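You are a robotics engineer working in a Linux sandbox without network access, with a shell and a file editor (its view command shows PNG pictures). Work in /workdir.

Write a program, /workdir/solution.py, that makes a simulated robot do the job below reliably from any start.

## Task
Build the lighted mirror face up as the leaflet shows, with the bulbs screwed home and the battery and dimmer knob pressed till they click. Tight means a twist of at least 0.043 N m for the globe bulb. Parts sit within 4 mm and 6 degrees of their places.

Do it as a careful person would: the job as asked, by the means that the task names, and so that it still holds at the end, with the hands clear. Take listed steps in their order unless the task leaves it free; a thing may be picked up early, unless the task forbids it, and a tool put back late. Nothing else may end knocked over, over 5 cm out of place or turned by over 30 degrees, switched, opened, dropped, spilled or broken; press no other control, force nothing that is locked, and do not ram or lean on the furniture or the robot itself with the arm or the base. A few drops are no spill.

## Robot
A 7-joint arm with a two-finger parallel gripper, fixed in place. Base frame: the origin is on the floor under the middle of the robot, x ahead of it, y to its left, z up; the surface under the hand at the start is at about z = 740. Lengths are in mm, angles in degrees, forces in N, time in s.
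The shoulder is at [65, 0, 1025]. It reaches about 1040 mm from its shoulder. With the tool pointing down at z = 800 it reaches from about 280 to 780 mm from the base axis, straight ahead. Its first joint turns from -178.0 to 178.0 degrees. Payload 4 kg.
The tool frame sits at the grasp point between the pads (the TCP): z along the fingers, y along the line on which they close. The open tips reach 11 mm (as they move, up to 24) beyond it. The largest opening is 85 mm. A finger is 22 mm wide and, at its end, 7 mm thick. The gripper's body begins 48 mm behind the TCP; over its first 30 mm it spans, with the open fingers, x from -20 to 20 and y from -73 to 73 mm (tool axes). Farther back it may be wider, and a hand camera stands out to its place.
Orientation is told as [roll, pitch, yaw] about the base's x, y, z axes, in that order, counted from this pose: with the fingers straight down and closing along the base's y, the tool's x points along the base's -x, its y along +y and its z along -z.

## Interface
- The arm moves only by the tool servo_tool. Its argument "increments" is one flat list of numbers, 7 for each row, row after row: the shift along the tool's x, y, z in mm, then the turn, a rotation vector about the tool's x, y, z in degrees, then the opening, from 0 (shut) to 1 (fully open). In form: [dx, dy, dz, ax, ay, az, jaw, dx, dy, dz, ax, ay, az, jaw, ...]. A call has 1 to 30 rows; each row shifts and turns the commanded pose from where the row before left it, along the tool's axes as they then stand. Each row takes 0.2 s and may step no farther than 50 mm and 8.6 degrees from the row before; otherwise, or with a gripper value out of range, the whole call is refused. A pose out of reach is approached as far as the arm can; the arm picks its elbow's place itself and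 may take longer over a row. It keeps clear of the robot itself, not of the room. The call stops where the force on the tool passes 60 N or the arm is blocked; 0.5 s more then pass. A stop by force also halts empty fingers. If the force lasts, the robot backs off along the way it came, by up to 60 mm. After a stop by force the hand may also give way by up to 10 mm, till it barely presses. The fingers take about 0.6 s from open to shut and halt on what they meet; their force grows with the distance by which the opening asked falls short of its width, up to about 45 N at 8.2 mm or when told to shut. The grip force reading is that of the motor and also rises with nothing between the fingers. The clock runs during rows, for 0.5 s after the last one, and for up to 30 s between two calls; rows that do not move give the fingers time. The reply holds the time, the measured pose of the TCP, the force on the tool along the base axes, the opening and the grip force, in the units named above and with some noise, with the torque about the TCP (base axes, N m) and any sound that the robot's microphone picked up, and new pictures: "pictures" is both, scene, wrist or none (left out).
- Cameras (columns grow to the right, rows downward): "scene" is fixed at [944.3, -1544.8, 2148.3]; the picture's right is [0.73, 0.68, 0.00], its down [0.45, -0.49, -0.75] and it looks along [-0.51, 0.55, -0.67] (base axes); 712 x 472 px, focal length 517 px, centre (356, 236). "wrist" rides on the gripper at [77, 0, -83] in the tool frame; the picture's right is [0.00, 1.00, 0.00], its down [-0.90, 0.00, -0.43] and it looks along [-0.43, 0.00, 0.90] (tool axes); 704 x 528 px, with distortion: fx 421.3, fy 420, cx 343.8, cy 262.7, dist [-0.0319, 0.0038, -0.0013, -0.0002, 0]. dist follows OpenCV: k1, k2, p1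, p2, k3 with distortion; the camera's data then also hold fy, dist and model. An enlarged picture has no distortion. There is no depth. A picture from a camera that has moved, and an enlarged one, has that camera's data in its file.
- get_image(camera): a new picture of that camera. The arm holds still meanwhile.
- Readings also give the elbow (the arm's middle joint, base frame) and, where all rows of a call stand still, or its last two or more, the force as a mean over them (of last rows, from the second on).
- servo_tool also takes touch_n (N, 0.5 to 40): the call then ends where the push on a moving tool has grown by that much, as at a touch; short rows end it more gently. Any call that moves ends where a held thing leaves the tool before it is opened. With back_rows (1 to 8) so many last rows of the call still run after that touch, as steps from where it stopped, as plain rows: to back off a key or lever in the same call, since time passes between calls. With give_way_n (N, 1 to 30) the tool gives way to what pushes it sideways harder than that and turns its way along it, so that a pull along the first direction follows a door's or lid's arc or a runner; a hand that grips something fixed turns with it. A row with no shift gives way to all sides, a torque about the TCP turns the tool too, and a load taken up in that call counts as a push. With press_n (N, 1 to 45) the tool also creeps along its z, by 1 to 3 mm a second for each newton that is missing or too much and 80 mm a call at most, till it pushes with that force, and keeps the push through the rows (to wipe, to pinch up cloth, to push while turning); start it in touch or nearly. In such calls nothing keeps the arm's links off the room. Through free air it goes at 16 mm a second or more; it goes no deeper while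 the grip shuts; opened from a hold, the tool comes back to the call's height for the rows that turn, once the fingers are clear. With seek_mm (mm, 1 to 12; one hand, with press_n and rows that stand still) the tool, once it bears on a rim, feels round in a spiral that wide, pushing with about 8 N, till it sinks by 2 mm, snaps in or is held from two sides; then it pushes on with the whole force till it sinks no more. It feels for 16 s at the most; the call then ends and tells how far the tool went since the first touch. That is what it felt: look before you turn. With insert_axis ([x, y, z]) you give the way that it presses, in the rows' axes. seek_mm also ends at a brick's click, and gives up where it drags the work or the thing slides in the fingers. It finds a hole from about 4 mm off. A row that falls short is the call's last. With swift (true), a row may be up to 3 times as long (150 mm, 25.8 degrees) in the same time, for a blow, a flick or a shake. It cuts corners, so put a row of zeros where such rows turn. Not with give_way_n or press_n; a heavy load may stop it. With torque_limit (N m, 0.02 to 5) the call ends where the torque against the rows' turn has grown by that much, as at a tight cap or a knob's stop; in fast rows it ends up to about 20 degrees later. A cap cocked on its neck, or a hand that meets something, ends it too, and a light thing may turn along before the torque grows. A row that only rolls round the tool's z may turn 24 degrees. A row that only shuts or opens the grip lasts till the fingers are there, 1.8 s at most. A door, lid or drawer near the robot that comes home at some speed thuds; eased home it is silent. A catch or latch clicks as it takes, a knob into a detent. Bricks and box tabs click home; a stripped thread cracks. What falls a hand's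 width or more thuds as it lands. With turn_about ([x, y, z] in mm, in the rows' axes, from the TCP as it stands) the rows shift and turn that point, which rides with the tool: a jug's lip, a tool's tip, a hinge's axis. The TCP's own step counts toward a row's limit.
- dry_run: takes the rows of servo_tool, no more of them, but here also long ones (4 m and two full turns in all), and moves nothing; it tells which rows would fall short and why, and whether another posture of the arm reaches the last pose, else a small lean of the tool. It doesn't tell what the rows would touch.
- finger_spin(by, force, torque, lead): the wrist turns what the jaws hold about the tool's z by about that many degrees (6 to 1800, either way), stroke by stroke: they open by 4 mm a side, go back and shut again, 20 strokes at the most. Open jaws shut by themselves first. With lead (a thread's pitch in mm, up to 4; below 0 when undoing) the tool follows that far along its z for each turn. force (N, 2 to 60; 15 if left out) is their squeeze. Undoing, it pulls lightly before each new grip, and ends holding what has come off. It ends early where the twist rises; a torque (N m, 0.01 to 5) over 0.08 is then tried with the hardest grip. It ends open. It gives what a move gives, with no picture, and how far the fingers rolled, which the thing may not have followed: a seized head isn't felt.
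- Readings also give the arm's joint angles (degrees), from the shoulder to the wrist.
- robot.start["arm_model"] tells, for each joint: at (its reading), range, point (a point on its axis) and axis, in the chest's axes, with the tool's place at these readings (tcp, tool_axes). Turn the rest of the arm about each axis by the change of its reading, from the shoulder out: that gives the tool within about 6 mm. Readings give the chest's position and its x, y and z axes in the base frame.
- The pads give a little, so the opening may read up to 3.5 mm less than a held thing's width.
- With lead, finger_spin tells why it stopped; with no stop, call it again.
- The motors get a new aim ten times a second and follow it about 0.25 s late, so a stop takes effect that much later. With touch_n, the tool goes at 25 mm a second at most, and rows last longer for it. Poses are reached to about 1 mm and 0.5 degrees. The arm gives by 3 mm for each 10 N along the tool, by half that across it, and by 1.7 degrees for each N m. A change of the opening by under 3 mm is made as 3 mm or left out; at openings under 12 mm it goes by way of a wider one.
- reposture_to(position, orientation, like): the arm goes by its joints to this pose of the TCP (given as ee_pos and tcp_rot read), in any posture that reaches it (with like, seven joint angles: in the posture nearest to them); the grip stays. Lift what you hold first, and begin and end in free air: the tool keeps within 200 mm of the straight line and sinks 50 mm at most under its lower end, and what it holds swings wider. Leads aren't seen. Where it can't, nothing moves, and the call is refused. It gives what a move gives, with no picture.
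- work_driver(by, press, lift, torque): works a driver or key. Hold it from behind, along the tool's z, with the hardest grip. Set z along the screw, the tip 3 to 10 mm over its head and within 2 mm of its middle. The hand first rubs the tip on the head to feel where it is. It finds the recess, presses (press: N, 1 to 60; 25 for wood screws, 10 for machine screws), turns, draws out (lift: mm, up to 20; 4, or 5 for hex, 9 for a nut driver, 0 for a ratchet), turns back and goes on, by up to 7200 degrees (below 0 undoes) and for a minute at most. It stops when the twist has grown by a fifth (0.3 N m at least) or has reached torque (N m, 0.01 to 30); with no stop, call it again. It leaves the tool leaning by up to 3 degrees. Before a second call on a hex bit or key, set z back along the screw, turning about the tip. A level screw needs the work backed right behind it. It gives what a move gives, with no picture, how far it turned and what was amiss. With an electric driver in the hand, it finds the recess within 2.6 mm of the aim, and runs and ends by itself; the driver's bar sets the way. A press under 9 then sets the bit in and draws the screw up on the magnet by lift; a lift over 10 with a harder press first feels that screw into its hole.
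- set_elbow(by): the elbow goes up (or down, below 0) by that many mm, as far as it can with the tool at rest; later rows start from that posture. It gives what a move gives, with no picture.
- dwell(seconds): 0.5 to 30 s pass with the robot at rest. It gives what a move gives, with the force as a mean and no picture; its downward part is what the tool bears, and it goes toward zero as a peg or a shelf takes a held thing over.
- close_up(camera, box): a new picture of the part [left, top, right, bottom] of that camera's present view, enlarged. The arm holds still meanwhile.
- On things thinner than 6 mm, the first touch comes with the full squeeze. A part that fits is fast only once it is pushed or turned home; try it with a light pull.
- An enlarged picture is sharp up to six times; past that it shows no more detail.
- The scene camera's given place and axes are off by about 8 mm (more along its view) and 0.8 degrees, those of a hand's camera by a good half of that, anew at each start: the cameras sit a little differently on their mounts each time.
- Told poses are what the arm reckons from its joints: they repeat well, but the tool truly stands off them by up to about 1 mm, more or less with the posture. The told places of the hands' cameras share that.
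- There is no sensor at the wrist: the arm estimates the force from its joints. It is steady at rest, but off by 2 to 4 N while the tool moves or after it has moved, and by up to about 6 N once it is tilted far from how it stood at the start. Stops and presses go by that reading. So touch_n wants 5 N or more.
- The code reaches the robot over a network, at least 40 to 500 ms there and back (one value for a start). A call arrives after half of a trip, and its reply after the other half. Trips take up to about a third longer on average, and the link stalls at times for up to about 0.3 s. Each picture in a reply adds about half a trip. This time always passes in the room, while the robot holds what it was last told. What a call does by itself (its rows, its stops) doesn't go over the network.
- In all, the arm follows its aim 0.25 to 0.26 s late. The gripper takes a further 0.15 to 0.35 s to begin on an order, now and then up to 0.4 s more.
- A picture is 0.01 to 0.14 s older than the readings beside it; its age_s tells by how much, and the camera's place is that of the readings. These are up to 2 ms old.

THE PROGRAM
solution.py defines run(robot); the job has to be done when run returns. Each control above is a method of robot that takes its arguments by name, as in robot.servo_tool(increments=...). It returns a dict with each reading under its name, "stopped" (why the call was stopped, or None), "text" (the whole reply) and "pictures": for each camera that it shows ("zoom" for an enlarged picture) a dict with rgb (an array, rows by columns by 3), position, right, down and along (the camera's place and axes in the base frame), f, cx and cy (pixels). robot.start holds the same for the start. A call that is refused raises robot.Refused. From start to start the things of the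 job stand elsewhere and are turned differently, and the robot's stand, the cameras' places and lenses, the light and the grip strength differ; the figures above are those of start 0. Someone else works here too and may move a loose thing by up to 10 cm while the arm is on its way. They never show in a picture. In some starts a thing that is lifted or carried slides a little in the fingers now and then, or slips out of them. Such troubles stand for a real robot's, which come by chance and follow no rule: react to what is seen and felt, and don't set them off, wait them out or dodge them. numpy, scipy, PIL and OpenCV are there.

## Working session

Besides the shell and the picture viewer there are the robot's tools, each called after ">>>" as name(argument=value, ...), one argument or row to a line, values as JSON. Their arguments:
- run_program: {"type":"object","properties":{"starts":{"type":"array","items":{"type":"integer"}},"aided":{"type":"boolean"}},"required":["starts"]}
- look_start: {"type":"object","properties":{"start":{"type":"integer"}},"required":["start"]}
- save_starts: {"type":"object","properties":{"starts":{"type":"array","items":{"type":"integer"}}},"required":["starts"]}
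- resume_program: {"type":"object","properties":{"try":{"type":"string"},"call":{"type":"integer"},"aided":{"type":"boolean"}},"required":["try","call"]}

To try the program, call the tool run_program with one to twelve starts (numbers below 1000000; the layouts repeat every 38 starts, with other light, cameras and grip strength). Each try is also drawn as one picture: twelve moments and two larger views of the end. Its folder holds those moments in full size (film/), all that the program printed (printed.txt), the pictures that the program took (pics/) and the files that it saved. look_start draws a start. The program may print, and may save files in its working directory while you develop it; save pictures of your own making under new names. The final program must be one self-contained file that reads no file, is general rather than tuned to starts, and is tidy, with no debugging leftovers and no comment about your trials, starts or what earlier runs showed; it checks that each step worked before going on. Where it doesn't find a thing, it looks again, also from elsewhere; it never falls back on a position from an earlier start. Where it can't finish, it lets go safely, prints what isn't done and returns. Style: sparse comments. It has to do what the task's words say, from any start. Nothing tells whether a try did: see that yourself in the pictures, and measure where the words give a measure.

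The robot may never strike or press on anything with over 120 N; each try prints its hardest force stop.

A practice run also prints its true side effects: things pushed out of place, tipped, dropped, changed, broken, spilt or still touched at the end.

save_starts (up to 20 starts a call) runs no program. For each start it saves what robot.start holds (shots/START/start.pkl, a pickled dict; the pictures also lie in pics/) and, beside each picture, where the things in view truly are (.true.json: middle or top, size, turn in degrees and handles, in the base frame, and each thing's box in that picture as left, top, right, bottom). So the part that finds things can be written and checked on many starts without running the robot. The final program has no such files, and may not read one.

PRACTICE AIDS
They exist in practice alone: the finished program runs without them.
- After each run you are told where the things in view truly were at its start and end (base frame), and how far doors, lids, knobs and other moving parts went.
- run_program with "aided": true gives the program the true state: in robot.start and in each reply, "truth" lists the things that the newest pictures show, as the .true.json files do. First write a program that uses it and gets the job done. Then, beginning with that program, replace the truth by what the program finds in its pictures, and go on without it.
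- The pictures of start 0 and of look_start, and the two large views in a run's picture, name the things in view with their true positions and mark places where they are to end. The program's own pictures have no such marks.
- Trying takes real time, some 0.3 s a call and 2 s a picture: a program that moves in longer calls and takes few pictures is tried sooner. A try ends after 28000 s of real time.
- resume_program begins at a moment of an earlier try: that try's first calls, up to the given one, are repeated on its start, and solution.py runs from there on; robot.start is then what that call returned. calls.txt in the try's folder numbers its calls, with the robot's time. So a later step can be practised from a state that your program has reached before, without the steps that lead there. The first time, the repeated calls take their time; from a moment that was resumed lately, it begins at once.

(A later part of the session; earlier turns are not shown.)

```bash
cd /workdir && cat src/h_builder.py src/z_run.py
```

```text
# ---------------------------------------------------------------- building the mirror

TORQUE, PITCH = 0.08, 2.8
SNAP_FITS = BATTERY, KNOB


class Seat:
    """A part's place: the height of its origin when home, when merely put in, and as it first meets the housing."""

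    def __init__(self, shape, at, home, rest, entry, leans):
        self.shape, self.leans, self.travel, self.depth = shape, leans, rest - home, entry - rest
        self.home, self.rest = Pose((*at, home)), Pose((*at, rest))
        self.part = Thing(shape, None)


def flat(yaw, dip):
    """Tool axes in the pane's frame: the pads above and below it, the fingers along y turned by `yaw` and dipped."""
    along = toward(90 - yaw)
    return turn(-dip * X) @ np.c_[np.cross(-Z, along), -Z, along]


def at_edge(x, yaw, dip, above, depth=0):
    """A tool pose at the pane's lower front edge."""
    R = flat(yaw, dip)
    return Pose((x, -110, -PANE_THICKNESS) + R @ (0, -above, depth), R)


def tipped(pose, y, degrees):
    """The pane's pose with its front raised about the line across its underside at y."""
    pivot = Pose((0, y, -PANE_THICKNESS))
    return pose @ pivot @ Pose(R=turn(-degrees * X)) @ pivot.inverse()


def stroke(centre, heading, lean, sweep):
    """Leaning tool poses that turn a globe clockwise about the vertical."""
    return [Pose(centre - (sweep - a) * PITCH / 360 * Z, hand(heading + a, lean, heading + a)).back(GRIPS[BULB][1])
            for a in np.linspace(sweep, -sweep, 13)]


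def rolled(a, b):
    """How far the hand turns clockwise from pose a to pose b."""
    return wrap(bearing(a.R[:, 1]) - bearing(b.R[:, 1]))


class Builder(Handler):
    def fetch(self, shape, ways, goals):
        """Pick up the part of this kind that is easiest to bring to the goals."""
        if not self.stock(shape) and not self.search(shape, self.arm.pose.p, 3):
            raise Trouble(f'a {shape.name} was not found')
        for _ in range(6):
            parts = sorted(self.stock(shape), key=lambda t: norm(t.pose.p - SHOULDER))
            if any(self.pick(thing, self.plans(thing, ways, goals)) for thing in parts):
                return
            if not any(move(thing) for move in (self.shift, self.make_room) for thing in parts if thing in self.loose):
                break
        raise Trouble(f'no way to take a {shape.name}')

    def shift(self, thing):
        """Move a part to where it is easier to take, a bulb into the tray if it can; tells whether there was a way."""
        say('shift', self.told(thing))
        self.inspect(thing)
        spots = self.free_spots(thing.shape)
        options = [(any_holds(thing.shape), spots, self.lay_down)]
        if thing.shape is BULB:
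            holes = [self.tray.pose @ hole for hole in self.free_holes()]
            anyhow = self.free_spots(BULB, anyhow=True)
            options = [(holds(BULB, (20, 32, 44), sides=(180,)), holes, self.stand_in_tray), *options,
                       (askew_holds((20, 35, 50, 68, 90)) + cap_holds(), spots, self.lay_down),
                       (holds(BULB, (90, 112, 135, 158)), anyhow, self.lay_down),
                       (askew_holds((68, 90, 112, 130, 145, 160)), anyhow, self.lay_down)]
        for ways, goals, put in options:
            if self.pick(thing, self.plans(thing, ways, goals)):
                return put()
        return thing.shape is BULB and self.drag(thing)

    def make_room(self, thing):
        """Lay aside a loose part that hems this one in; tells whether there was a way."""
        for other in sorted((t for t in self.loose if t is not thing and thing.gap(t) < 45), key=thing.gap):
            say('make room', self.told(thing), self.told(other))
            if self.pick(other, self.plans(other, any_holds(other.shape), self.free_spots(other.shape))):
                return self.lay_down()

    def height_in(self, seat, views):
        """How far above its home these pictures show a part in the seat, or None if they show none."""
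        home, others = self.housing.pose @ seat.home, self.but(seat.part)
        tries = [Thing(seat.shape, home.moved(z * Z)) for z in np.arange(0, seat.travel + 2, 1.5)]
        seen = max(tries, key=lambda t: evidence(t, views, others, 0.6))
        score = fit(seen, views, (0.7, 0.7, 1.5), 0.5, others, reach=2)
        if seat.shape in SNAP_FITS:
            score = confirmed(seen, views, others)
        off = home.local(seen.pose.p)
        say('in seat', self.told(seen), score, agreement(seen, views, others), off)
        if score > 0.45 and norm(off[:2]) < 3 and abs(off[2] - seat.travel / 2) < seat.travel / 2 + 3:
            return off[2]

    def measure(self, seat, view):
        """The part's height above its home, from this picture or else from closer looks; None if it isn't there."""
        height = view and self.height_in(seat, [view])
        if height is None:
            views = self.close_looks(self.housing.pose(seat.rest.p + 12 * Z), seat.part)
            if not self.track(self.housing, views):
                self.refind(self.housing)
                views = self.close_looks(self.housing.pose(seat.rest.p + 12 * Z), seat.part)
            height = self.height_in(seat, views)
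        self.things, self.built = self.but(seat.part), [thing for thing in self.built if thing is not seat.part]
        if height is not None:
            self.count_in(seat, height)
        elif seat.shape is RING:
            self.find_cocked(seat, views)
        return height

    def find_cocked(self, seat, views):
        """Count a ring that hangs askew on its socket among the loose parts."""
        top = self.housing.pose(seat.home.p + 12 * Z)
        poses = [Pose(top, turn(tilt * toward(way))) for tilt in (18, 36) for way in range(0, 360, 30)]
        ring = Thing(RING, best_fit(RING, [*poses, Pose(top + 7 * Z)], views, self.things, 9))
        say('cocked', self.told(ring), agreement(ring, views, self.things))
        if agreement(ring, views, self.things) > 0.5:
            self.things.append(ring)
            self.loose.append(ring)

    def count_in(self, seat, height):
        seat.part.pose = self.housing.pose @ seat.home.moved(height * Z)
        self.things.append(seat.part)
        self.built.append(seat.part)

    def install(self, seat):
        shape, height = seat.shape, None
        if seat.part in self.things or self.missing(shape):
            height = self.measure(seat, self.look(self.housing.pose(seat.rest.p), 230))
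        if height is None:
            self.fetch(shape, holds(shape, seat.leans), [self.housing.pose @ seat.rest])
            self.arm.clicked = False
            self.insert(self.housing, [seat.rest], seat.depth)
            if shape in SNAP_FITS:
                self.arm.jaw = 0
                self.push(((self.housing.pose @ seat.home) @ self.held.pose.inverse()).p[2] - 2)
            self.release()
            self.count_in(seat, 0 if self.arm.clicked else seat.travel)
            height = self.measure(seat, self.snap())
        if height is not None and (shape is BULB or shape in SNAP_FITS and (height > 2.5 or not self.arm.clicked)):
            self.screw_home(seat.part) if shape is BULB else self.press_home(seat.part)
            height = self.measure(seat, self.snap())
        if height is None:
            self.dropped = True
            raise Trouble(f'the {shape.name} is not in its place')
        if height > 2.5:
            raise Trouble(f'the {shape.name} is not home')

    def fit_bulb(self, seat, ring):
        if seat.part not in self.things:
            self.install(ring)
        self.install(seat)

    def push(self, lowest):
        """Push straight down until there is a click, the force is at its limit or the TCP is at the height `lowest`."""
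        aim, force = self.arm.pose, np.zeros(3)
        for _ in range(30):
            aim, start = aim.moved((*0.12 * force[:2], -np.clip((54 - force[2]) / 4, 1, 4))), aim
            if not self.arm.move(aim, step=2, start=start):
                return
            force = np.array(self.arm.reply['wrist_force'])
            say('   pushed', self.arm.pose.p[2] - lowest, self.arm.pose.p - aim.p, force, turn_of(self.arm.pose.R @ aim.R.T))
            if force[2] > (20 if self.arm.clicked else 51) or self.arm.pose.p[2] < lowest:
                break
        self.arm.move(self.arm.pose.moved(-Z), step=4, start=aim)
        say('   eased', self.arm.pose.p[2] - lowest, self.arm.reply['wrist_force'])

    def press_home(self, part):
        """Push on the part with shut fingers until it has clicked."""
        top, out = part.pose(8 * Z), bearing(part.pose.p - SHOULDER)
        tools = [Pose(top, hand(out + swivel, lean, out)).back(fingertip(0))
                 for lean in (0, 4, 8) for swivel in (0, 40, -40)]
        tools = [tool for tool in tools if ease(tool.moved(15 * Z)) > 1]
        self.arm.grip(0)
        self.travel(*[tool.moved(15 * Z) for tool in tools])
        self.arm.move(self.arm.pose.moved(-20 * Z), step=3, touch_n=6)
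        self.push(self.arm.pose.p[2] - 16)
        self.arm.move(self.arm.pose.moved(60 * Z), step=15)
        self.arm.grip(70)
        if not self.arm.clicked:
            raise Trouble(f'the {part.shape.name} did not click')

    def screw_home(self, bulb):
        tight = self.screw(bulb)
        if self.arm.width < self.arm.jaw - 5:
            self.arm.grip(self.arm.jaw)
        self.back_off()
        if not tight:
            raise Trouble('the bulb did not come tight')

    def screw(self, bulb):
        centre, others = bulb.pose.p, self.but(bulb)
        out, self.arm.jaw = bearing(centre - SHOULDER), GRIPS[BULB][0] + 12
        upright = Pose(centre + GRIPS[BULB][1] * Z, hand(out))
        path = ease(upright.back(32)) > 2 and self.route(upright.back(32), [upright])
        if path:
            self.follow(*path)
            self.follow(upright, step=8, touch_n=10)
            return self.spin()
        for lean, sweep, swivel in product((14, 22, 30, 38), (45, 35), (0, 15, -15)):
            poses = stroke(centre, out + swivel, lean, sweep)
            lowest = [pose.moved(-8 * Z) for pose in poses]
            room = min(map(ease, [poses[0].back(32), *poses, *lowest]))
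            if room > 3 and self.gaps(lowest, self.arm.jaw, others).min() > 2:
                path = self.route(poses[0].back(32), poses[::3])
                if path:
                    say('wind', lean, sweep, swivel)
                    self.follow(*path)
                    self.follow(poses[0], step=8, touch_n=10)
                    return self.wind(centre, out + swivel, lean, sweep)
        raise Trouble('no way to turn the bulb')

    def spin(self):
        stops = 0
        for _ in range(7):
            reply = self.arm.note(self.robot.finger_spin(by=400, force=15, torque=TORQUE, lead=PITCH))
            say('spin', reply['stopped'], reply['fingers rolled'], self.arm.pose.p, self.arm.width)
            stops = ('twist' in (reply['stopped'] or '')) * (1 + stops * (reply['fingers rolled'] < 60))
            if stops == 2 or reply['stopped'] and not stops:
                break
        return stops == 2

    def wind(self, centre, heading, lean, sweep):
        """Screw in a bulb that the hand can only reach leaning, until it has had its turns and resists three strokes."""
        width, lowest = GRIPS[BULB][0], self.housing.pose.p[2] + GLOBE_HOME
        needed, turned, stops, aim = min(centre[2] - lowest + 2, 8.2) / PITCH * 360, 0, 0, None
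        while turned < needed + 500:
            poses = stroke(np.r_[centre[:2], max(centre[2] - turned * PITCH / 360, lowest)], heading, lean, sweep)
            if aim:
                self.follow(*[pose for pose in poses[:0:-1] if rolled(pose, aim) > 3], poses[0], start=aim)
            self.arm.grip(width - 3.5)
            say('   grip', self.arm.width, self.arm.reply['gripper_force'], self.arm.pose.p - poses[0].p)
            free = self.arm.move(*poses[1:], start=poses[0], torque_limit=0.25)
            aim = poses[-1] if free else self.arm.pose
            say('   stroke', free, rolled(poses[0], aim), turned, self.arm.reply['moment'], self.arm.reply['wrist_force'])
            turned += max(rolled(poses[0], aim), 25)
            stops = (not free) * (1 + stops * (rolled(poses[0], aim) < 45))
            self.arm.grip(width + 12)
            if stops >= 3 and turned > needed:
                return True
        return False

    def pane_moves(self, x, yaw):
        """The tool's poses to pinch the pane, lift it, hang it on the far sockets and let its front down."""
        pane, grip, seat = self.pane.pose, at_edge(x, yaw, 0, 1.5), self.housing.pose.moved(PANE_THICKNESS * Z)
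        pinch = pane @ at_edge(x, yaw, 27 + max(yaw - 15, 0) / 5, 9)
        lifted = tipped(pane, 72 if pane.p[2] > seat.p[2] - 5 else 49, 19) @ grip
        hung = tipped(seat.moved(SOCKET_TOP * Z), 68, 8) @ grip
        abreast = lifted.p + ((seat.p - pane.p) @ seat.R[:, 1]) * seat.R[:, 1]
        raised = Pose((*abreast[:2], hung.p[2] + 62), lifted.R)
        lowering = [seat.moved(z * Z) @ at_edge(x, yaw, dip, 11, depth)
                    for z, dip, depth in ((22, 27, 0), (14, 35, -12), (-3, 35, -14), (-3, 35, -60))]
        return [pinch.back(STANDOFF).moved(70 * Z), pinch.back(STANDOFF), pinch], [lifted, raised], hung, lowering

    def pane_grips(self):
        """Places and yaws for the grip on the pane, the best first, each with the loose parts that are in its way."""
        found, fixed = [], self.but(self.pane, self.housing, *self.loose)
        for x, yaw in product(range(-75, 91, 15), (5, 10, 15, 20, 25, 30, 36, 42)):
            pinch, lift, hung, lowering = self.pane_moves(x, yaw)
            poses = [*pinch, *lift, hung, *lowering]
            room, lever = min(map(ease, poses)), abs(toward(yaw) @ (x, 110, 0))
            if room > 0 and min(*self.gaps([*pinch, *lowering], 22, fixed), *self.gaps([*lift, hung], 3, fixed)) > -0.5:
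                blockers = [t for t in self.loose if min(Thing(HAND, pose).gap(t) for pose in poses) < 4]
                found.append((lever / 20 + abs(yaw - 15) / 8 - min(room, 12) / 2 + len(blockers), x, yaw, blockers))
        return [grip[1:] for grip in sorted(found, key=lambda grip: grip[0])]

    def pane_plan(self, grips):
        """The first of these grips with which the arm can do all the moves, and the path to it."""
        for x, yaw, blockers in grips:
            pinch, lift, hung, lowering = self.pane_moves(x, yaw)
            margin = -15 * toward(bearing(hung.back(WRIST_TO_TCP).p))
            path = (x, yaw) not in self.failed_grips and self.route(
                pinch[0], [*pinch[1:], *lift, hung.moved(20 * Z + margin), hung.moved(-14 * Z + margin), *lowering])
            say('   grip', x, yaw, len(blockers), bool(path))
            if path:
                return x, yaw, blockers, path
        raise Trouble('no way to take the pane')

    def shut_in(self, thing):
        """Whether the seated pane would keep the hand from this part."""
        seated = Thing(PANE, self.housing.pose.moved(PANE_THICKNESS * Z))
        things = [seated, *self.but(self.pane, *self.loose)]
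        return thing.gap(seated) < 3 or thing.gap(seated) < 45 and not self.plans(
            thing, any_holds(thing.shape), self.free_spots(thing.shape), things)

    def clear_way(self):
        """Move the parts that the pane would shut in or the hand would meet; tells whether any was moved."""
        parts = dict.fromkeys([*filter(self.shut_in, self.loose), *self.pane_plan(self.pane_grips())[2]])
        return any([self.shift(part) for part in parts if part in self.loose])

    def see_pane(self):
        """Measure the pane from above; tells whether it is down on the housing."""
        views = self.overviews(self.pane, 290)
        score = fit(self.pane, views, (4, 4, 10), 2, self.but(self.housing), reach=5)
        if score < 0.45:
            views = self.overviews(self.pane, 380)
            levels = (self.table + 33, *self.housing.pose.p[2] + PANE_THICKNESS + np.array([0, SOCKET_TOP]))
            hints = [Pose((*self.pane.pose.p[:2], z), self.housing.pose.R) for z in levels]
            finds = [find_large(PANE, views, hint, 120, range(-24, 25, 3), []) for hint in hints]
            seen, score = max(finds, key=lambda find: find[1])
            if score < 0.4:
                raise Trouble('the pane was not found again')
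            self.pane.pose = seen.pose
        if abs(self.pane.pose.p[2] - self.table - 33) < 2.5 and angle(self.pane.pose.R[:, 2], Z) < 2:
            self.level(self.pane, self.table + 33, views)
        off = self.housing.pose.local(self.pane.pose.p) - PANE_THICKNESS * Z
        say('pane', self.told(self.pane), score, off)
        if norm(off) < 60:
            self.track(self.housing, views)
            off = self.housing.pose.local(self.pane.pose.p) - PANE_THICKNESS * Z
        return norm(off) < 3.5 and angle(self.pane.pose.R[:, 2], Z) < 2.5

    def fit_pane(self):
        for _ in range(6):
            seated = self.see_pane()
            if seated or not self.clear_way():
                break
        if not seated:
            self.hang_pane()
            if not self.see_pane():
                raise Trouble('the pane is not down on the housing')
        self.pane.pose = Pose((*self.pane.pose.p[:2], self.housing.pose.p[2] + PANE_THICKNESS), self.housing.pose.R)
        self.built.append(self.pane)

    def hang_pane(self):
        self.arm.jaw = 22
        x, yaw, _, path = self.pane_plan([grip for grip in self.pane_grips() if not grip[2]])
        pinch, lift, hung, lowering = self.pane_moves(x, yaw)
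        say('pane plan', x, yaw)
        self.failed_grips.add((x, yaw))
        self.follow(*path)
        self.pinch_pane(*pinch)
        self.carry_pane([pinch[2], *lift, hung.moved(20 * Z), hung.moved(6 * Z), hung.moved(-7 * Z)])
        self.failed_grips.remove((x, yaw))
        bent = norm(turn_of(self.arm.pose.R @ hung.R.T))
        say('probe', bent, turn_of(self.arm.pose.R @ hung.R.T) @ self.housing.pose.R, self.arm.pose.p - hung.moved(-7 * Z).p)
        missed = bent > 0.75
        last = hung.moved((0 if missed else -14) * Z)
        if self.arm.move(last, step=3, start=hung.moved(-7 * Z)):
            self.arm.jaw = 22
            self.arm.move(*lowering[:1 if missed else -1], step=3, sweep=3, start=last)
        self.pane.pose = self.housing.pose.moved((PANE_THICKNESS + SOCKET_TOP * missed) * Z)
        self.arm.grip(22)
        self.arm.move(self.arm.pose.back(50), step=10)
        self.follow(self.arm.pose.moved(100 * Z))
        self.arm.jaw = 85

    def pinch_pane(self, high, before, pinch):
        self.follow(before, step=30)
        seen = Thing(PANE, self.pane.pose)
        score = fit(seen, [self.snap()], 1, 0.3, self.but(self.pane), reach=2)
        say('pane edge', score, seen.pose.p - self.pane.pose.p)
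        if score < 0.4 or norm(seen.pose.p - self.pane.pose.p) > 3 or not self.arm.move(pinch, step=10, touch_n=10):
            self.follow(before, high, step=15)
            raise Trouble('the pane could not be taken where it was seen')
        self.arm.grip(0)

    def carry_pane(self, poses):
        """Take the pinched pane through these poses, or else back the way it came."""
        for i, step in enumerate((3, 8, 20, 6, 3)):
            moved = self.arm.move(poses[i + 1], step=step, sweep=1.5, start=poses[i])
            say('carried', moved, self.arm.width, self.arm.reply['joint angles'], self.arm.pose.p - poses[i + 1].p, self.arm.reply['wrist_force'])
            if not self.arm.holding:
                self.pane.pose = Pose(self.pane.pose.p + (self.arm.pose.p - poses[0].p) * (1, 1, 0), self.pane.pose.R)
            elif moved:
                continue
            else:
                self.arm.move(*poses[i::-1], step=5, sweep=1.5)
            self.arm.grip(22)
            self.back_off(60)
            raise Trouble('the pane could not be carried to the housing')

    def recover(self):
        """After a mishap: raise the hand, put down what it holds, and look for what it has lost."""
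        self.arm.move(self.arm.pose.moved(30 * Z), step=15)
        if self.held and self.arm.holding:
            holes = [self.tray.pose @ hole for hole in self.free_holes() if self.held.shape is BULB]
            self.stand_in_tray() if self.can_land(holes) else self.lay_down()
        elif self.held:
            lost, self.held, self.dropped = self.held, None, True
            self.arm.jaw = 85
            self.search(lost.shape, self.arm.pose(lost.pose.p), 1)

    def persist(self, step, *arguments):
        """Do a step, trying again after each mishap; returns what kept it from being done, or None."""
        trouble = None
        for _ in range(8):
            try:
                if trouble:
                    self.recover()
                return step(*arguments)
            except (Trouble, self.robot.Refused, IndexError, ValueError) as mishap:
                say('TROUBLE', step.__name__, repr(mishap), '' if isinstance(mishap, Trouble) else traceback.format_exc())
                trouble = mishap
        return trouble

    def steps(self):
        yield 'finding the kit', self.explore
        yield 'the battery', self.install, Seat(BATTERY, POCKET, -10, 2, 8, (0, 12))
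        yield 'the pane', self.fit_pane
        sockets = sorted(SOCKETS, key=lambda s: -norm(self.housing.pose((*s, 0)) - SHOULDER))
        rings = [Seat(RING, socket, 10, 10, 29, (0, 12, 24)) for socket in sockets]
        for i, ring in enumerate(rings):
            yield f'ring {i + 1}', self.install, ring
        for i, ring in enumerate(rings):
            yield f'bulb {i + 1}', self.fit_bulb, Seat(BULB, sockets[i], GLOBE_HOME, 52.5, 57.5, (0, 15, 28)), ring
        yield 'the knob', self.install, Seat(KNOB, SHAFT, 11, 13, 20, (0, 12, 24))

    def withdraw(self):
        if self.held and self.arm.holding:
            self.persist(self.recover)
        if self.held and self.arm.holding:
            self.arm.move(self.arm.pose.moved(-300 * Z), step=5, touch_n=6)
            self.release()
        self.arm.move(self.arm.pose.back(40), self.arm.pose.back(40).moved(60 * Z), step=20)


def run(robot):
    builder = Builder(robot)
    for name, *step in builder.steps():
        say('=====', name, builder.arm.reply['clock'])
        trouble = builder.persist(*step)
        if trouble:
            print(f'Not done: {name} and all that follows it in the leaflet ({trouble}).')
            break
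    else:
        print('The mirror is built.')
    builder.withdraw()
```

```bash
cd /workdir && cat dev/stress.py dev/resmain.py dev/debug.py dev/ed.py; ls runs | grep 046; for d in runs/046_*; do [ -d $d ] && { echo "== $d"; grep -c . $d/log.txt; grep -E "TROUBLE|=====" $d/log.txt | cut -c1-110 | tail -4; }; done
```

```text
def run(robot):
    rng = np.random.default_rng(int(robot.start['pictures']['wrist']['rgb'].sum()) % 100000)
    budget = {'n': 0}
    plain = Handler.carry
    def carry(self, *path, **options):
        if budget['n'] > 0 and sys._getframe(1).f_code.co_name == 'bring' and sys._getframe(2).f_locals.get('host') is self.housing:
            budget['n'] -= 1
            rows = self.arm.rows(path, 45, 8)
            k = int(rng.integers(1, max(2, len(rows) - 1)))
            rows = [list(r) for r in rows[:k + 2]]
            for r in rows[k:]: r[6] = min(1, (self.arm.width + 22) / 85)
            self.arm.send(rows); self.arm.stay(); self.arm.stay()
            say('DROPPED', self.held.shape.name, np.round(self.frame.local(self.arm.pose.p)))
            raise Trouble('simulated slip')
        return plain(self, *path, **options)
    Handler.carry = carry
    builder = Builder(robot); failed = []
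    for name, *step in builder.steps():
        if name in ('bulb 3', 'bulb 4', 'bulb 5', 'bulb 6', 'bulb 2'): continue
        budget['n'] = 0 if name in ('finding the kit', 'the pane') else 2 if name in ('ring 1', 'ring 6', 'bulb 1') else 1
        say('=====', name, builder.arm.reply['clock'])
        trouble = builder.persist(*step)
        if trouble:
            failed.append((name, str(trouble)))
            if name in ('finding the kit', 'the pane') or len(failed) > 1: break
    print('failed', failed, 'missing', {s.name: builder.missing(s) for s in KIT})
    builder.withdraw()

def restore(robot, n):
    d=pickle.load(open(f'/workdir/data/scenes/{n}.pkl','rb')); th=[Thing(globals()[t[0].upper()],Pose(t[1],t[2])) for t in d['things']]
    b=Builder.__new__(Builder); b.things=th; b.housing=th[0]; b.table=th[0].pose.p[2]-46; b.tray=th[1]; b.frame=Pose(th[0].pose.p-46*Z,th[0].pose.R)
    b.loose=[t for t in th if t.shape in KIT]; b.pane=[t for t in th if t.shape is PANE][0]; b.built=[]; b.held=None; b.dropped=False; b.blocked=[]; b.failed_grips=set()
    c=d['cam']; b.camera=Camera(Pose(c[0],c[1])); b.camera.correction=Pose(c[2],c[3]); b.camera.doubt=.6
    b.robot,b.arm=robot,Arm(robot)
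    b.forget(b.stock(BATTERY)[0]); b.count_in(Seat(BATTERY, POCKET, -10, 2, 8, (0, 12)),0)
    b.pane.pose=b.housing.pose.moved(3*Z); b.built.append(b.pane)
    return b
def run(robot):
    b=restore(robot,120)
    b.forget(min(b.stock(RING),key=lambda t:norm(t.pose.p[:2]-(421,289))))
    b.arm.jaw=28.5; b.held=Thing(RING,Pose((0,0,20))); b.recover()
    others=b.stock(RING)[:-1]; b.loose=[t for t in b.loose if t not in others]
    steps=list(b.steps())
    print(b.persist(*steps[3][1:])); b.loose+=others
    for i in (4,5):
        rim(b,(20,110)[i-4])
        others=b.stock(RING); b.loose=[t for t in b.loose if t not in others]
        print(b.persist(*steps[i][1:])); b.loose+=others
def rim(b,yaw):
    spot=b.free_spots(RING)[0]
    goals=[Pose(spot.p+10*Z,turn((yaw+d)*Z)@turn(90*X)) for d in (0,15,-15,30,-30)]
    b.fetch(RING,holds(RING,(36,),ups=(2.5,4)),goals)
    goal=b.bring(goals,HOVER); tool=goal@b.held.pose.inverse()
    b.carry(tool.moved(8*Z),step=20); b.arm.move(tool.moved(-1.5*Z),step=3,touch_n=5); t=b.release(); b.dropped=True
    say('STOOD ON RIM',b.told(t))

import pickle, sys, time, traceback
np.set_printoptions(suppress=True, precision=2, linewidth=200)
LOG = open('log.txt', 'w'); CALLS = []; TRUTH = []; RESUME = None
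def say(*a):
    print(f'[{len(CALLS)}]', *[round(float(x), 2) if isinstance(x, (float, np.floating)) else x for x in a], file=LOG, flush=True)
class Recorder:
    def __init__(s, robot):
        s.robot, s.start, s.Refused, s.old = robot, robot.start, robot.Refused, []
        if RESUME: s.start, s.old = pickle.load(open(f'/workdir/runs/{RESUME[0]}/calls.pkl', 'rb')); s.old = s.old[:RESUME[1]]
    def live(s, name, k):
        if len(CALLS) >= len(s.old): return getattr(s.robot, name)(**k)
        n, _, o, who = s.old[len(CALLS)]; assert n == name, (len(CALLS), n, name, who)
        if o is None: raise s.Refused()
        return {**o, 'pictures': {n: {**p, 'rgb': cv2.imdecode(p['rgb'], 1)} for n, p in o['pictures'].items()}}
    def __getattr__(s, name):
        def call(**k):
            who = [f.name for f in traceback.extract_stack()[:-1]][-5:]
            try: o = s.live(name, k)
            except s.Refused as e:
                CALLS.append((name, k, None, who)); say('REFUSED', name, e); raise
            c = dict(o); c['pictures'] = {n: {**p, 'rgb': cv2.imencode('.png', p['rgb'])[1]} for n, p in o.get('pictures', {}).items()}
            if name != 'get_image': c.pop('truth', None)
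            elif 'truth' in o: TRUTH[:] = o['truth']
            CALLS.append((name, k, c, who))
            if o.get('stopped') and 'as much as' not in o['stopped'] and 'twist' not in o['stopped']: say('STOPPED', o['stopped'])
            if 'heard' in o['text']: say('HEARD', [l for l in o['text'].split('\n') if 'heard' in l])
            if 'out of reach' in o['text'] and name != 'dry_run': say('REACH', [l for l in o['text'].split('\n') if 'out of reach' in l])
            return o
        return call
_run = run
def run(robot):
    t = time.time()
    try: _run(Recorder(robot))
    finally:
        say('real time', time.time() - t, 'cpu', time.process_time())
        pickle.dump((dict(robot.start), CALLS), open('calls.pkl', 'wb'))
def _told(self, th):
    key = {'battery': 'pack'}.get(th.shape.name, th.shape.name); c = th.pose((0, 0, {'bulb': -8, 'pane': -1.5}.get(th.shape.name, 0)))
    where = f"{th.shape.name}@{np.round(self.frame.local(th.pose.p)).astype(int)} t{angle(th.pose.R[:, 2], Z):.0f}"
    t = min([t for t in TRUTH if t['name'].endswith(key)], key=lambda t: norm(c - t['centre']), default=None)
    if t is None or norm(c - t['centre']) > 30: return where
    return where + f"/{t['tilt']} err{np.round(c - t['centre'], 1)}" + (f" yaw{wrap(2 * (bearing(th.pose.R[:, 0]) - t['yaw'])) / 2:.1f}" if key in ('pack', 'pane') else '')
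Bench.told = _told
def sub(path, old, new):
    path='/workdir/src/'+path
    s=open(path).read(); assert s.count(old)==1,(path,old[:70],s.count(old)); open(path,'w').write(s.replace(old,new))
def between(path, a, b, new):
    path='/workdir/src/'+path
    s=open(path).read(); assert s.count(a)==1,(a,s.count(a)); i=s.index(a); j=s.index(b,i+1) if b else len(s); open(path,'w').write(s[:i]+new+s[j:])
A,B,C,D,E,F,G,H='a_geometry.py b_parts.py c_vision.py d_arm.py e_find.py f_bench.py g_handler.py h_builder.py'.split()
046_start200
046_start201
046_start202
046_start203
046_start204
046_start205
046_start207
046_start208
== runs/046_start200
1911
[1335] TROUBLE install Trouble('a knob was not found') 
[1497] TROUBLE install Trouble('a knob was not found') 
[1659] TROUBLE install Trouble('a knob was not found') 
[1821] TROUBLE install Trouble('a knob was not found') 
== runs/046_start201
387
[480] TROUBLE fit_bulb Trouble('simulated slip') 
[498] TROUBLE fit_bulb Trouble('simulated slip') 
[596] ===== the knob 861.9
[607] TROUBLE install Trouble('simulated slip') 
== runs/046_start202
506
[1087] TROUBLE install Trouble('the ring is not where it was') 
[1101] TROUBLE install Trouble('no way to take a ring') 
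[1107] TROUBLE install Trouble('the ring is not where it was') 
[1173] TROUBLE install Trouble('simulated slip') 
== runs/046_start203
430
[458] TROUBLE fit_bulb Trouble('simulated slip') 
[532] TROUBLE fit_bulb Trouble('simulated slip') 
[682] ===== the knob 1145.0
[693] TROUBLE install Trouble('simulated slip') 
== runs/046_start204
352
[472] TROUBLE fit_bulb Trouble('simulated slip') 
[490] TROUBLE fit_bulb Trouble('simulated slip') 
[537] ===== the knob 1177.3
[548] TROUBLE install Trouble('simulated slip') 
== runs/046_start205
577
[753] TROUBLE fit_bulb Trouble('simulated slip') 
[771] TROUBLE fit_bulb Trouble('simulated slip') 
[812] ===== the knob 1862.2
[823] TROUBLE install Trouble('simulated slip') 
== runs/046_start207
174
[253] TROUBLE fit_pane Trouble('the pane is not down on the housing') 
[287] TROUBLE fit_pane Trouble('the pane is not down on the housing') 
[321] TROUBLE fit_pane Trouble('the pane is not down on the housing') 
[355] TROUBLE fit_pane Trouble('the pane is not down on the housing') 
== runs/046_start208
403
[517] TROUBLE install Trouble('stopped in row 5: the held thing left the tool; the commanded pose is now the m
[529] TROUBLE install Trouble('the ring has moved') 
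[599] TROUBLE install Trouble('the ring did not go in') 
[695] TROUBLE install Trouble('the ring did not go in') 
```

```bash
cd /workdir && for s in 201 202 203 204 205 208; do d=runs/046_start$s; echo "== $d"; grep -E "TROUBLE|=====" $d/log.txt | grep -v "simulated" | cut -c1-120 | sed 's/TROUBLE//; s/Trouble//' | awk '{printf "%s | ", $0} END {print ""}' | cut -c1-1800; cat $d/printed.txt | head -3 | cut -c1-300; done; ls data/scenes | tr '\n' ' '; cat dev/scene.py
```

```text
== runs/046_start201
[0] ===== finding the kit 0.0 | [36] ===== the battery 34.3 | [79] ===== the pane 109.6 | [112] ===== ring 1 166.2 | [135]  install ('the ring is not where it was')  | [186] ===== ring 2 266.4 | [236] ===== ring 3 328.9 | [286] ===== ring 4 399.0 | [336] ===== ring 5 464.3 | [378]  install ('the ring has moved')  | [406] ===== ring 6 573.4 | [466] ===== bulb 1 655.4 | [596] ===== the knob 861.9 | 
failed [] missing {'battery': 0, 'bulb': 0, 'ring': 0, 'knob': 0}
== runs/046_start202
[0] ===== finding the kit 0.0 | [36] ===== the battery 40.5 | [77] ===== the pane 125.7 | [96]  fit_pane ('the pane could not be carried to the housing')  | [135] ===== ring 1 247.4 | [184] ===== ring 2 316.1 | [192]  install ('the ring is not where it was')  | [243] ===== ring 3 414.0 | [285] ===== ring 4 473.3 | [315]  install ('the ring is not where it was')  | [454]  install ('the ring did not go in')  | [531]  install ('no way to put the ring in its place')  | [578]  install ('no way to put the ring in its place')  | [625]  install ('no way to put the ring in its place')  | [670]  install ('no way to put the ring in its place')  | [717]  install ('no way to put the ring in its place')  | [717] ===== ring 5 899.5 | [765]  install ('the ring is not where it was')  | [914]  install ('no way to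 put the ring in its place')  | [976]  install ('the ring is not where it was')  | [1004] ===== ring 6 1134.8 | [1026]  install ('the ring is not where it was')  | [1048]  install ('the ring has moved')  | [1067]  install ('the ring is not where it was')  | [1073]  install ('the ring is not where it was')  | [1087]  install ('the ring is not where it was')  | [1101]  install ('no way to take a ring')  | [1107]  install ('the ring is not where it was')  | 
failed [('ring 4', 'no way to put the ring in its place'), ('ring 6', 'simulated slip')] missing {'battery': 0, 'bulb': 0, 'ring': 1, 'knob': 0}
== runs/046_start203
[0] ===== finding the kit 0.0 | [36] ===== the battery 42.7 | [80] ===== the pane 130.0 | [113] ===== ring 1 191.3 | [162] ===== ring 2 266.9 | [170]  install ('the ring is not where it was')  | [221] ===== ring 3 353.1 | [263] ===== ring 4 415.6 | [297] ===== ring 5 459.0 | [331] ===== ring 6 509.5 | [379]  install ('the ring has moved')  | [388]  install ('the ring is not where it was')  | [408]  install ('the ring has moved')  | [417]  install ('the ring has moved')  | [426]  install ('the ring has moved')  | [435]  install ('the ring has moved')  | [444]  install ('the ring has moved')  | [444] ===== bulb 1 675.0 | [682] ===== the knob 1145.0 | 
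failed [('ring 6', 'the ring has moved')] missing {'battery': 0, 'bulb': 2, 'ring': 0, 'knob': 0}
== runs/046_start204
[0] ===== finding the kit 0.0 | [36] ===== the battery 53.3 | [58]  install ('stopped in row 4: the held thing left the tool; the commanded pose is now the measured one | [90] ===== the pane 168.2 | [123] ===== ring 1 243.6 | [172] ===== ring 2 331.6 | [212] ===== ring 3 432.4 | [248] ===== ring 4 511.9 | [271]  install ('the ring is not where it was')  | [287]  install ('stopped in row 4: the held thing left the tool; the commanded pose is now the measured on | [328] ===== ring 5 699.8 | [341]  install ('the ring is not where it was')  | [387] ===== ring 6 818.9 | [392]  install ('the ring is not where it was')  | [422]  install ('no way to take a ring')  | [428]  install ('no way to take a ring')  | [434]  install ('no way to take a ring')  | [440]  install ('no way to take a ring')  | [446]  install ('no way to take a ring')  | [452]  install ('no way to take a ring')  | [458]  install ('no way to take a ring')  | [458] ===== bulb 1 930.1 | [537] ===== the knob 1177.3 | 
failed [('ring 6', 'no way to take a ring')] missing {'battery': 0, 'bulb': 1, 'ring': 0, 'knob': 0}
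== runs/046_start205
[0] ===== finding the kit 0.0 | [14]  explore ("stopped in row 8: the arm was blocked (arm near the robot's body); the commanded pose is n | [17]  explore ("stopped in row 2: the arm was blocked (arm near the robot's body); the commanded pose is n | [35]  explore ("stopped in row 1: the arm was blocked (arm near the robot's body); the commanded pose is n | [72] ===== the battery 84.3 | [114] ===== the pane 163.8 | [165] ===== ring 1 231.4 | [172]  install ('stopped in row 4: the held thing left the tool; the commanded pose is now the measured on | [225] ===== ring 2 320.6 | [259] ===== ring 3 372.7 | [332] ===== ring 4 586.0 | [387] ===== ring 5 741.6 | [395]  install ('the ring is not where it was')  | [446] ===== ring 6 840.1 | [471]  install ('the ring is not where it was')  | [508]  install ('the ring is not where it was')  | [537]  install ('the ring is not where it was')  | [563]  install ('the ring is not where it was')  | [625]  install ('the ring is not where it was')  | [651]  install ('the ring is not where it was')  | [677]  install ('the ring is not where it was')  | [739]  install ('the ring is not where it was')  | [739] ===== bulb 1 1604.1 | [812] ===== the knob 1862.2 | 
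failed [('ring 6', 'the ring is not where it was')] missing {'battery': 0, 'bulb': 0, 'ring': 0, 'knob': 0}
== runs/046_start208
[0] ===== finding the kit 0.0 | [54] ===== the battery 79.0 | [61]  install ('stopped in row 4: the held thing left the tool; the commanded pose is now the measured one | [133]  install ('the battery did not click')  | [158]  install ('the battery did not click')  | [187]  install ('the battery did not click')  | [212]  install ('the battery did not click')  | [240]  install ('the battery did not click')  | [265]  install ('the battery did not click')  | [265] ===== the pane 437.5 | [298] ===== ring 1 504.9 | [412]  install ('the ring did not go in')  | [495]  install ('the ring did not go in')  | [517]  install ('stopped in row 5: the held thing left the tool; the commanded pose is now the measured on | [529]  install ('the ring has moved')  | [599]  install ('the ring did not go in')  | [695]  install ('the ring did not go in')  | 
failed [('the battery', 'the battery did not click'), ('ring 1', 'the ring did not go in')] missing {'battery': 0, 'bulb': 0, 'ring': 0, 'knob': 0}
0.pkl 1.pkl 10.pkl 11.pkl 12.pkl 120.pkl 13.pkl 14.pkl 15.pkl 16.pkl 17.pkl 18.pkl 19.pkl 2.pkl 20.pkl 21.pkl 22.pkl 23.pkl 24.pkl 25.pkl 26.pkl 27.pkl 28.pkl 29.pkl 3.pkl 30.pkl 31.pkl 32.pkl 33.pkl 34.pkl 35.pkl 36.pkl 37.pkl 4.pkl 5.pkl 6.pkl 7.pkl 8.pkl 9.pkl """offline Builders from stored scenes: data/scenes/N.pkl = dict(things=[(name,p,R)], cam, start)"""
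__name__='x'; exec(open('/workdir/dev/grab.py').read())
import os
Bench.told=lambda s,t:f"{t.shape.name}@{np.round(s.frame.local(t.pose.p)).astype(int)} t{angle(t.pose.R[:, 2], Z):.0f}"
def store(run):
    def hook(ns):
        def f(s,*a,**k):
            c=s.camera; os.makedirs('/workdir/data/scenes',exist_ok=True)
            pickle.dump(dict(things=[(t.shape.name,t.pose.p.copy(),t.pose.R.copy()) for t in s.things],cam=(c.mount.p,c.mount.R,c.correction.p,c.correction.R)),open(f"/workdir/data/scenes/{run.split('start')[1]}.pkl",'wb')); raise SystemExit
        ns['Builder'].install=f
    replay(run,hook)
def scene(n):
    d=pickle.load(open(f'/workdir/data/scenes/{n}.pkl','rb')); th=[Thing(globals()[t[0].upper()],Pose(t[1],t[2])) for t in d['things']]
    b=Builder.__new__(Builder); b.things=th; b.housing=th[0]; b.table=th[0].pose.p[2]-46; b.tray=th[1]; b.frame=Pose(th[0].pose.p-46*Z,th[0].pose.R)
    b.loose=[t for t in th if t.shape in KIT]; b.pane=[t for t in th if t.shape is PANE][0]; b.built=[]; b.held=None; b.dropped=False; b.blocked=[]
    b.tray.pose=Pose((*b.tray.pose.p[:2],b.table+21),turn(bearing(b.tray.pose.R[:,0])*Z)); b.things[2].pose=b.tray.pose; b.pane.pose=Pose((*b.pane.pose.p[:2],b.table+33),turn(bearing(b.pane.pose.R[:,0])*Z))
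    c=d['cam']; b.camera=Camera(Pose(c[0],c[1])); b.camera.correction=Pose(c[2],c[3])
    return b
```

```bash
cd /workdir && f(){ awk -v a=$2 -v b=$3 '{n=substr($1,2)+0; if(n>=a&&n<=b) print}' runs/046_start$1/log.txt | grep -v -E "firm|level|^\S+ found *$" | cut -c1-170; }; echo 202; f 202 285 400 | head -34; echo 203; f 203 360 410; echo 204; f 204 387 424; echo 208; f 208 298 360 | head -20
```

```text
202
[285] in seat ring@[-105    1   55] t1/0 err[ 0.1 -0.2 -0.7] 0.69 0.69 [ 0.37  0.24 -0.57]
[285] ===== ring 4 473.3
[288] pick ring@[394   0  13] t0/0 err[-0.7 -0.4 -0.1] 0.8 moved [-1.29 -0.15 -0.28] lean 0.0 jaw 50 roll -59.86 ease 59.55
[291] gripped 34.8 [-0.38  0.   18.9 ]
[296] DROPPED ring [108. -33. 195.]
[296] TROUBLE install Trouble('simulated slip') 
[303] gone ring@[-76  60  66] t90
[303] found ring@[133 -54  64] t90/90 err[ 0.5 -0.1 -3.3]
[306] found ring@[ 412 -231   27] t81
[310] pick ring@[ 412 -232   29] t81 0.09 moved [-0.84 -0.73  2.54] lean 24.0 jaw 50 roll 86.86 ease 22.69
[315] TROUBLE install Trouble('the ring is not where it was') 
[319] in seat ring@[104  -1  55] t0/36 err[ -2.2  25.3 -10.2] 0.23 0.23 [-0.11 -0.83 -1.23]
[328] track housing 0.63 [-0.23 -0.95 -0.01]
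[328] in seat ring@[106  -1  57] t0/36 err[-1.1 24.  -8.1] 0.15 0.15 [1.14 0.11 0.83]
[328] cocked ring@[101  -7  70] t38/36 err[-9.  23.8  5. ] 0.22
[331] pick ring@[133 -55  66] t90/90 err[ 0.3 -0.5 -1.2] 0.72 moved [-0.2  -0.37  2.05] lean 24.0 jaw 50 roll 95.58 ease 48.04
[334] gripped 34.8 [ 0.33  0.   22.62]
[354] in hand ring@[ 89  -1 139] t1/1 err[ 0.4 -0.1  0.5] [0.69 0.61] change [1.34 0.26 0.65] [ 0.01 -0.79  0.  ]
[354] track housing 0.56 [ 0.65  0.77 -0.01]
[357] in hand ring@[104  -1 103] t0/0 err[-0.4 -0.6 -0.3] [0.74 0.64] change [-0.11 -0.03  0.17] [ 0.1  -0.11  0.  ]
[357] track housing 0.5 [ 0.13 -0.02 -0.02]
[360] lowered [-0.16  1.66 11.58] True [-3.0, 2.7, 3.2]
[362] PROBED [-0.86  1.36 11.78] True [-0.1, -0.1, 2.8]
[364] PROBED [ 0.74 -1.44 19.88] True [-1.8, -0.5, 1.1]
[366] PROBED [-0.36  1.16 12.28] True [-1.6, 0.8, 2.5]
[368] PROBED [ 0.14 -1.34 19.28] True [-1.8, 0.7, 2.8]
[370] PROBED [-0.66  0.26 11.88] True [-0.7, 1.4, 1.0]
[372] PROBED [ 0.04  0.56 11.88] True [0.3, 2.7, 2.2]
[374] lowered [ 0.24  0.26 11.68] True [-1.2, 2.3, 2.1]
[375] STOPPED stopped in row 10: it sank and bears again, or is held from two sides; the commanded pose is now the measured one
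[375] SOUGHT [-1.16  1.66 10.38] stopped in row 10: it sank and bears again, or is held from two sides; the commanded pose is now the measured one
[399] in hand ring@[ 85  -1 140] t11/12 err[-0.4  0.1 -0.3] [0.37 0.59] change [-1.17 -0.03 -1.1 ] [ 1.51 10.8  -0.09]
[399] track housing 0.58 [ 0.64  0.07 -0.01]
203
[362] gripped 33.9 [-0.34  0.   20.26]
[367] DROPPED ring [ 206. -134.  106.]
[367] TROUBLE install Trouble('simulated slip') 
[371] gone bulb@[ 197 -143   25] t71/67 err[ 18.4 -22.7   0.9]
[371] found bulb@[ 163 -139   22] t70/67 err[ 0.1 -0.2 -2.4]
[371] found ring@[ 544 -231   27] t82
[374] pick ring@[ 544 -230   29] t82 0.06 moved [0.13 0.7  1.75] lean 24.0 jaw 50 roll 71.99 ease 61.09
[379] inspected ring@[ 553 -244   24] t83
[379] TROUBLE install Trouble('the ring has moved') 
[383] pick ring@[ 552 -243   25] t83 0.1 moved [-0.35  1.1   1.8 ] lean 24.0 jaw 50 roll 73.44 ease 60.09
[388] TROUBLE install Trouble('the ring is not where it was') 
[392] in seat ring@[104 -68  54] t0 0.29 0.29 [-0.98 -0.7  -1.81]
[397] track housing 0.63 [ 0.23 -0.05 -0.  ]
[397] in seat ring@[105 -67  52] t0 0.29 0.29 [-0.16 -0.04 -3.99]
[397] cocked ring@[108 -69  65] t19 0.23
[400] found ring@[ 513 -230   25] t79
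[403] pick ring@[ 512 -229   28] t79 0.06 moved [0.07 1.52 2.64] lean 24.0 jaw 50 roll 69.51 ease 64.65
[408] inspected ring@[ 519 -242   31] t78
[408] TROUBLE install Trouble('the ring has moved') 
204
[387] in seat ring@[-105  -67   56] t0/0 err[ 0.6 -0.  -0.6] 0.75 0.75 [ 0.47  0.6  -0.18]
[387] ===== ring 6 818.9
[387] shift ring@[326  79  27] t87/0 err[17.1 -3.5 -1.8]
[392] found ring@[312  83  13] t87/0 err[ 10.5   9.  -15.8]
[392] TROUBLE install Trouble('the ring is not where it was') 
[393] shift ring@[312  83  13] t87/0 err[ 10.5   9.  -15.8]
[398] inspected ring@[314  83  11] t87/0 err[ 11.8   7.6 -17.3]
[398] make room ring@[314  83  11] t87/0 err[ 11.8   7.6 -17.3] bulb@[255  70  43] t0/0 err[ 0.3 -0.1  0.2]
[401] pick bulb@[255  71  43] t0/0 err[ 0.8 -0.1  0.6] 0.85 moved [ 0.41 -0.04  0.4 ] lean 0.0 jaw 52.6 roll -35.66 ease 34.65
[404] gripped 37.6 [0.96 0.   7.47]
[408] in hand bulb@[ 371 -140   71] t67/68 err[-0.2 -0.2  0.2] [0.84 0.75] change [-1.85  0.04  1.31] [0.69 1.05 0.02]
[417] inspected bulb@[ 372 -142   24] t66/68 err[ 0.4  0.5 -0.7]
[417] shift ring@[314  83  11] t87/0 err[ 11.8   7.6 -17.3]
[422] inspected ring@[316  83   9] t88/0 err[ 13.2   6.  -19.9]
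[422] TROUBLE install Trouble('no way to take a ring') 
[423] shift ring@[316  83   9] t88/0 err[ 13.2   6.  -19.9]
208
[298] pane pane@[-1  6 49] t0/0 err[1.  0.3 0.8] yaw-0.4 0.52 [-0.68  1.97  0.37]
[298] track housing 0.48 [1.46 1.04 0.  ]
[298] ===== ring 1 504.9
[301] pick ring@[ 104 -200    9] t11/11 err[-0.1 -0.6 -0.7] 0.7 moved [0.21 0.37 0.04] lean 12.0 jaw 50 roll 8.13 ease 75.48
[304] gripped 34.7 [ 0.06  0.   20.18]
[309] DROPPED ring [-125.   67.  162.]
[309] TROUBLE install Trouble('simulated slip') 
[328] found ring@[-103 -235   25] t88
[331] pick ring@[ 302 -202    8] t11/0 err[1.3 0.3 1.1] 0.48 moved [ 0.06 -0.25 -1.43] lean 12.0 jaw 50 roll 31.69 ease 74.68
[334] gripped 34.7 [-0.16  0.   19.7 ]
[339] DROPPED ring [ 212. -132.  136.]
[339] TROUBLE install Trouble('simulated slip') 
[343] found ring@[ 562 -231   23] t81
[346] pick ring@[ 212 -127   13] t0/0 err[ 0.7  0.1 -0.4] 0.6 moved [ 1.01  0.5  -0.04] lean 12.0 jaw 50 roll 86.25 ease 73.14
[349] gripped 34.4 [-0.37  0.   20.  ]
[353] in hand ring@[-156   23  112] t3/1 err[-0.2  0.  -0. ] [0.7  0.62] change [ 0.31  0.23 -0.19] [ 0.46 -1.99  0.  ]
[353] track housing 0.42 [-0.47  0.05 -0.  ]
[356] in hand ring@[-104   74  103] t1/2 err[ 0.2 -0.1  0.4] [0.7  0.62] change [ 0.42 -0.15 -0.45] [-0.98  0.48  0.01]
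[356] track housing 0.35 [ 0.17  0.04 -0.  ]
```

```bash
cd /workdir && cat dev/grab.py; cp -r src /tmp/src_v7a; grep -hE "(found|inspected) .*ring@\[[^]]*\] t(7|8|9)[0-9]" runs/046_*/log.txt runs/045*/log.txt | cut -c1-110 | awk '{printf "%s\n", $0}' | wc -l; for d in runs/046_start* runs/045_start*; do echo $d; grep -hE "(inspected) .*ring@\[[^]]*\] t(7|8|9)[0-9]|found.*ring@\[[^]]*\] t[789][0-9]/(8|9)" $d/log.txt | cut -c1-100 | head -8; done
```

```text
"""grab.py run method : replays a run and stores the state at each call of that Builder method in /tmp/grab_RUN.pkl"""
exec(open('/workdir/dev/lib.py').read())
def grab(run, method, keep=lambda *a: True):
    REC=[]
    def hook(ns):
        old=getattr(ns['Builder'],method)
        def f(s,*a,**k):
            r=ns['replay']; T=r.calls[r.i-1][2].get('truth') or []
            vs=[v for x in a if isinstance(x,list) for v in x if isinstance(v,ns['View'])]
            ts=[x for x in a if isinstance(x,ns['Thing'])]
            idx=[next(i for i in range(r.i-1,-1,-1) if r.calls[i][0]=='get_image' and np.allclose(r.calls[i][2]['pictures']['wrist']['position'],v.told.p)) for v in vs]
            pk=lambda t:(t.shape.name,t.pose.p.copy(),t.pose.R.copy())
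            c=s.camera
            REC.append(dict(i=r.i,things=[pk(t) for t in s.things],built=[s.things.index(t) for t in s.built],args=[pk(t) for t in ts],views=idx,T=T,cam=(c.mount.p,c.mount.R,c.correction.p,c.correction.R),held=s.held and pk(s.held)))
            return old(s,*a,**k)
        setattr(ns['Builder'],method,f)
    replay(run,hook); pickle.dump(REC,open(f'/workdir/data/grab_{run}_{method}.pkl','wb')); return REC
def unpack(r,rec):
    c=rec['cam']; cam=Camera(Pose(c[0],c[1])); cam.correction=Pose(c[2],c[3]); cam.doubt=.6
    mk=lambda t:Thing(globals()[t[0].upper()],Pose(t[1],t[2]))
    return [mk(t) for t in rec['things']],[mk(t) for t in rec['args']],[r.view(i,cam) for i in rec['views']]
if __name__=='__main__' and len(sys.argv)>2: print(len(grab(sys.argv[1],sys.argv[2])))
128
runs/046_start200
[236] inspected ring@[ 554 -234   33] t83
runs/046_start201
runs/046_start202
[303] found ring@[133 -54  64] t90/90 err[ 0.5 -0.1 -3.3]
[1040] inspected ring@[ -48 -233   24] t85
[1048] inspected ring@[ -42 -234   15] t81
[1062] inspected ring@[ -35 -234   12] t81
[1087] found ring@[ -97 -134   23] t88/90 err[ 0.5 -0.5 -1.1]
[1101] inspected ring@[ -96 -135   21] t86/90 err[ 0.  -1.5 -3.4]
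[1121] inspected ring@[ -97 -134   23] t87/90 err[ 0.3 -0.8 -1.1]
runs/046_start203
[244] found ring@[-132  -31   67] t90/90 err[-0.1 -0.  -0.5]
[336] inspected ring@[-132  -31   67] t89/90 err[-0.5 -0.5 -0.1]
[379] inspected ring@[ 553 -244   24] t83
[408] inspected ring@[ 519 -242   31] t78
[417] inspected ring@[ 526 -253   36] t79
[426] inspected ring@[ 532 -261   40] t80
[435] inspected ring@[ 543 -267   32] t80
[444] inspected ring@[ 552 -270   36] t80
runs/046_start204
[398] inspected ring@[314  83  11] t87/0 err[ 11.8   7.6 -17.3]
[422] inspected ring@[316  83   9] t88/0 err[ 13.2   6.  -19.9]
[428] inspected ring@[323  82   9] t87/0 err[ 17.9   1.2 -19.2]
[434] inspected ring@[321  82   8] t87/0 err[ 16.2   2.9 -21.2]
[440] inspected ring@[321  82   8] t87/0 err[ 16.2   2.7 -20.3]
[446] inspected ring@[321  82  11] t87/0 err[ 16.8   2.3 -17.9]
[452] inspected ring@[321  82   8] t86/0 err[ 16.3   2.5 -21. ]
[458] inspected ring@[321  82   7] t87/0 err[ 16.1   2.8 -21.4]
runs/046_start205
runs/046_start207
runs/046_start208
runs/045_start120
[71] found ring@[ 190 -142   21] t90/90 err[-2.3 -0.6 -2.2]
[126] found ring@[ 190 -141   24] t89/90 err[-2.1  0.5  0.3]
[131] inspected ring@[ 190 -140   22] t90/90 err[-0.9  1.  -1.6]
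```

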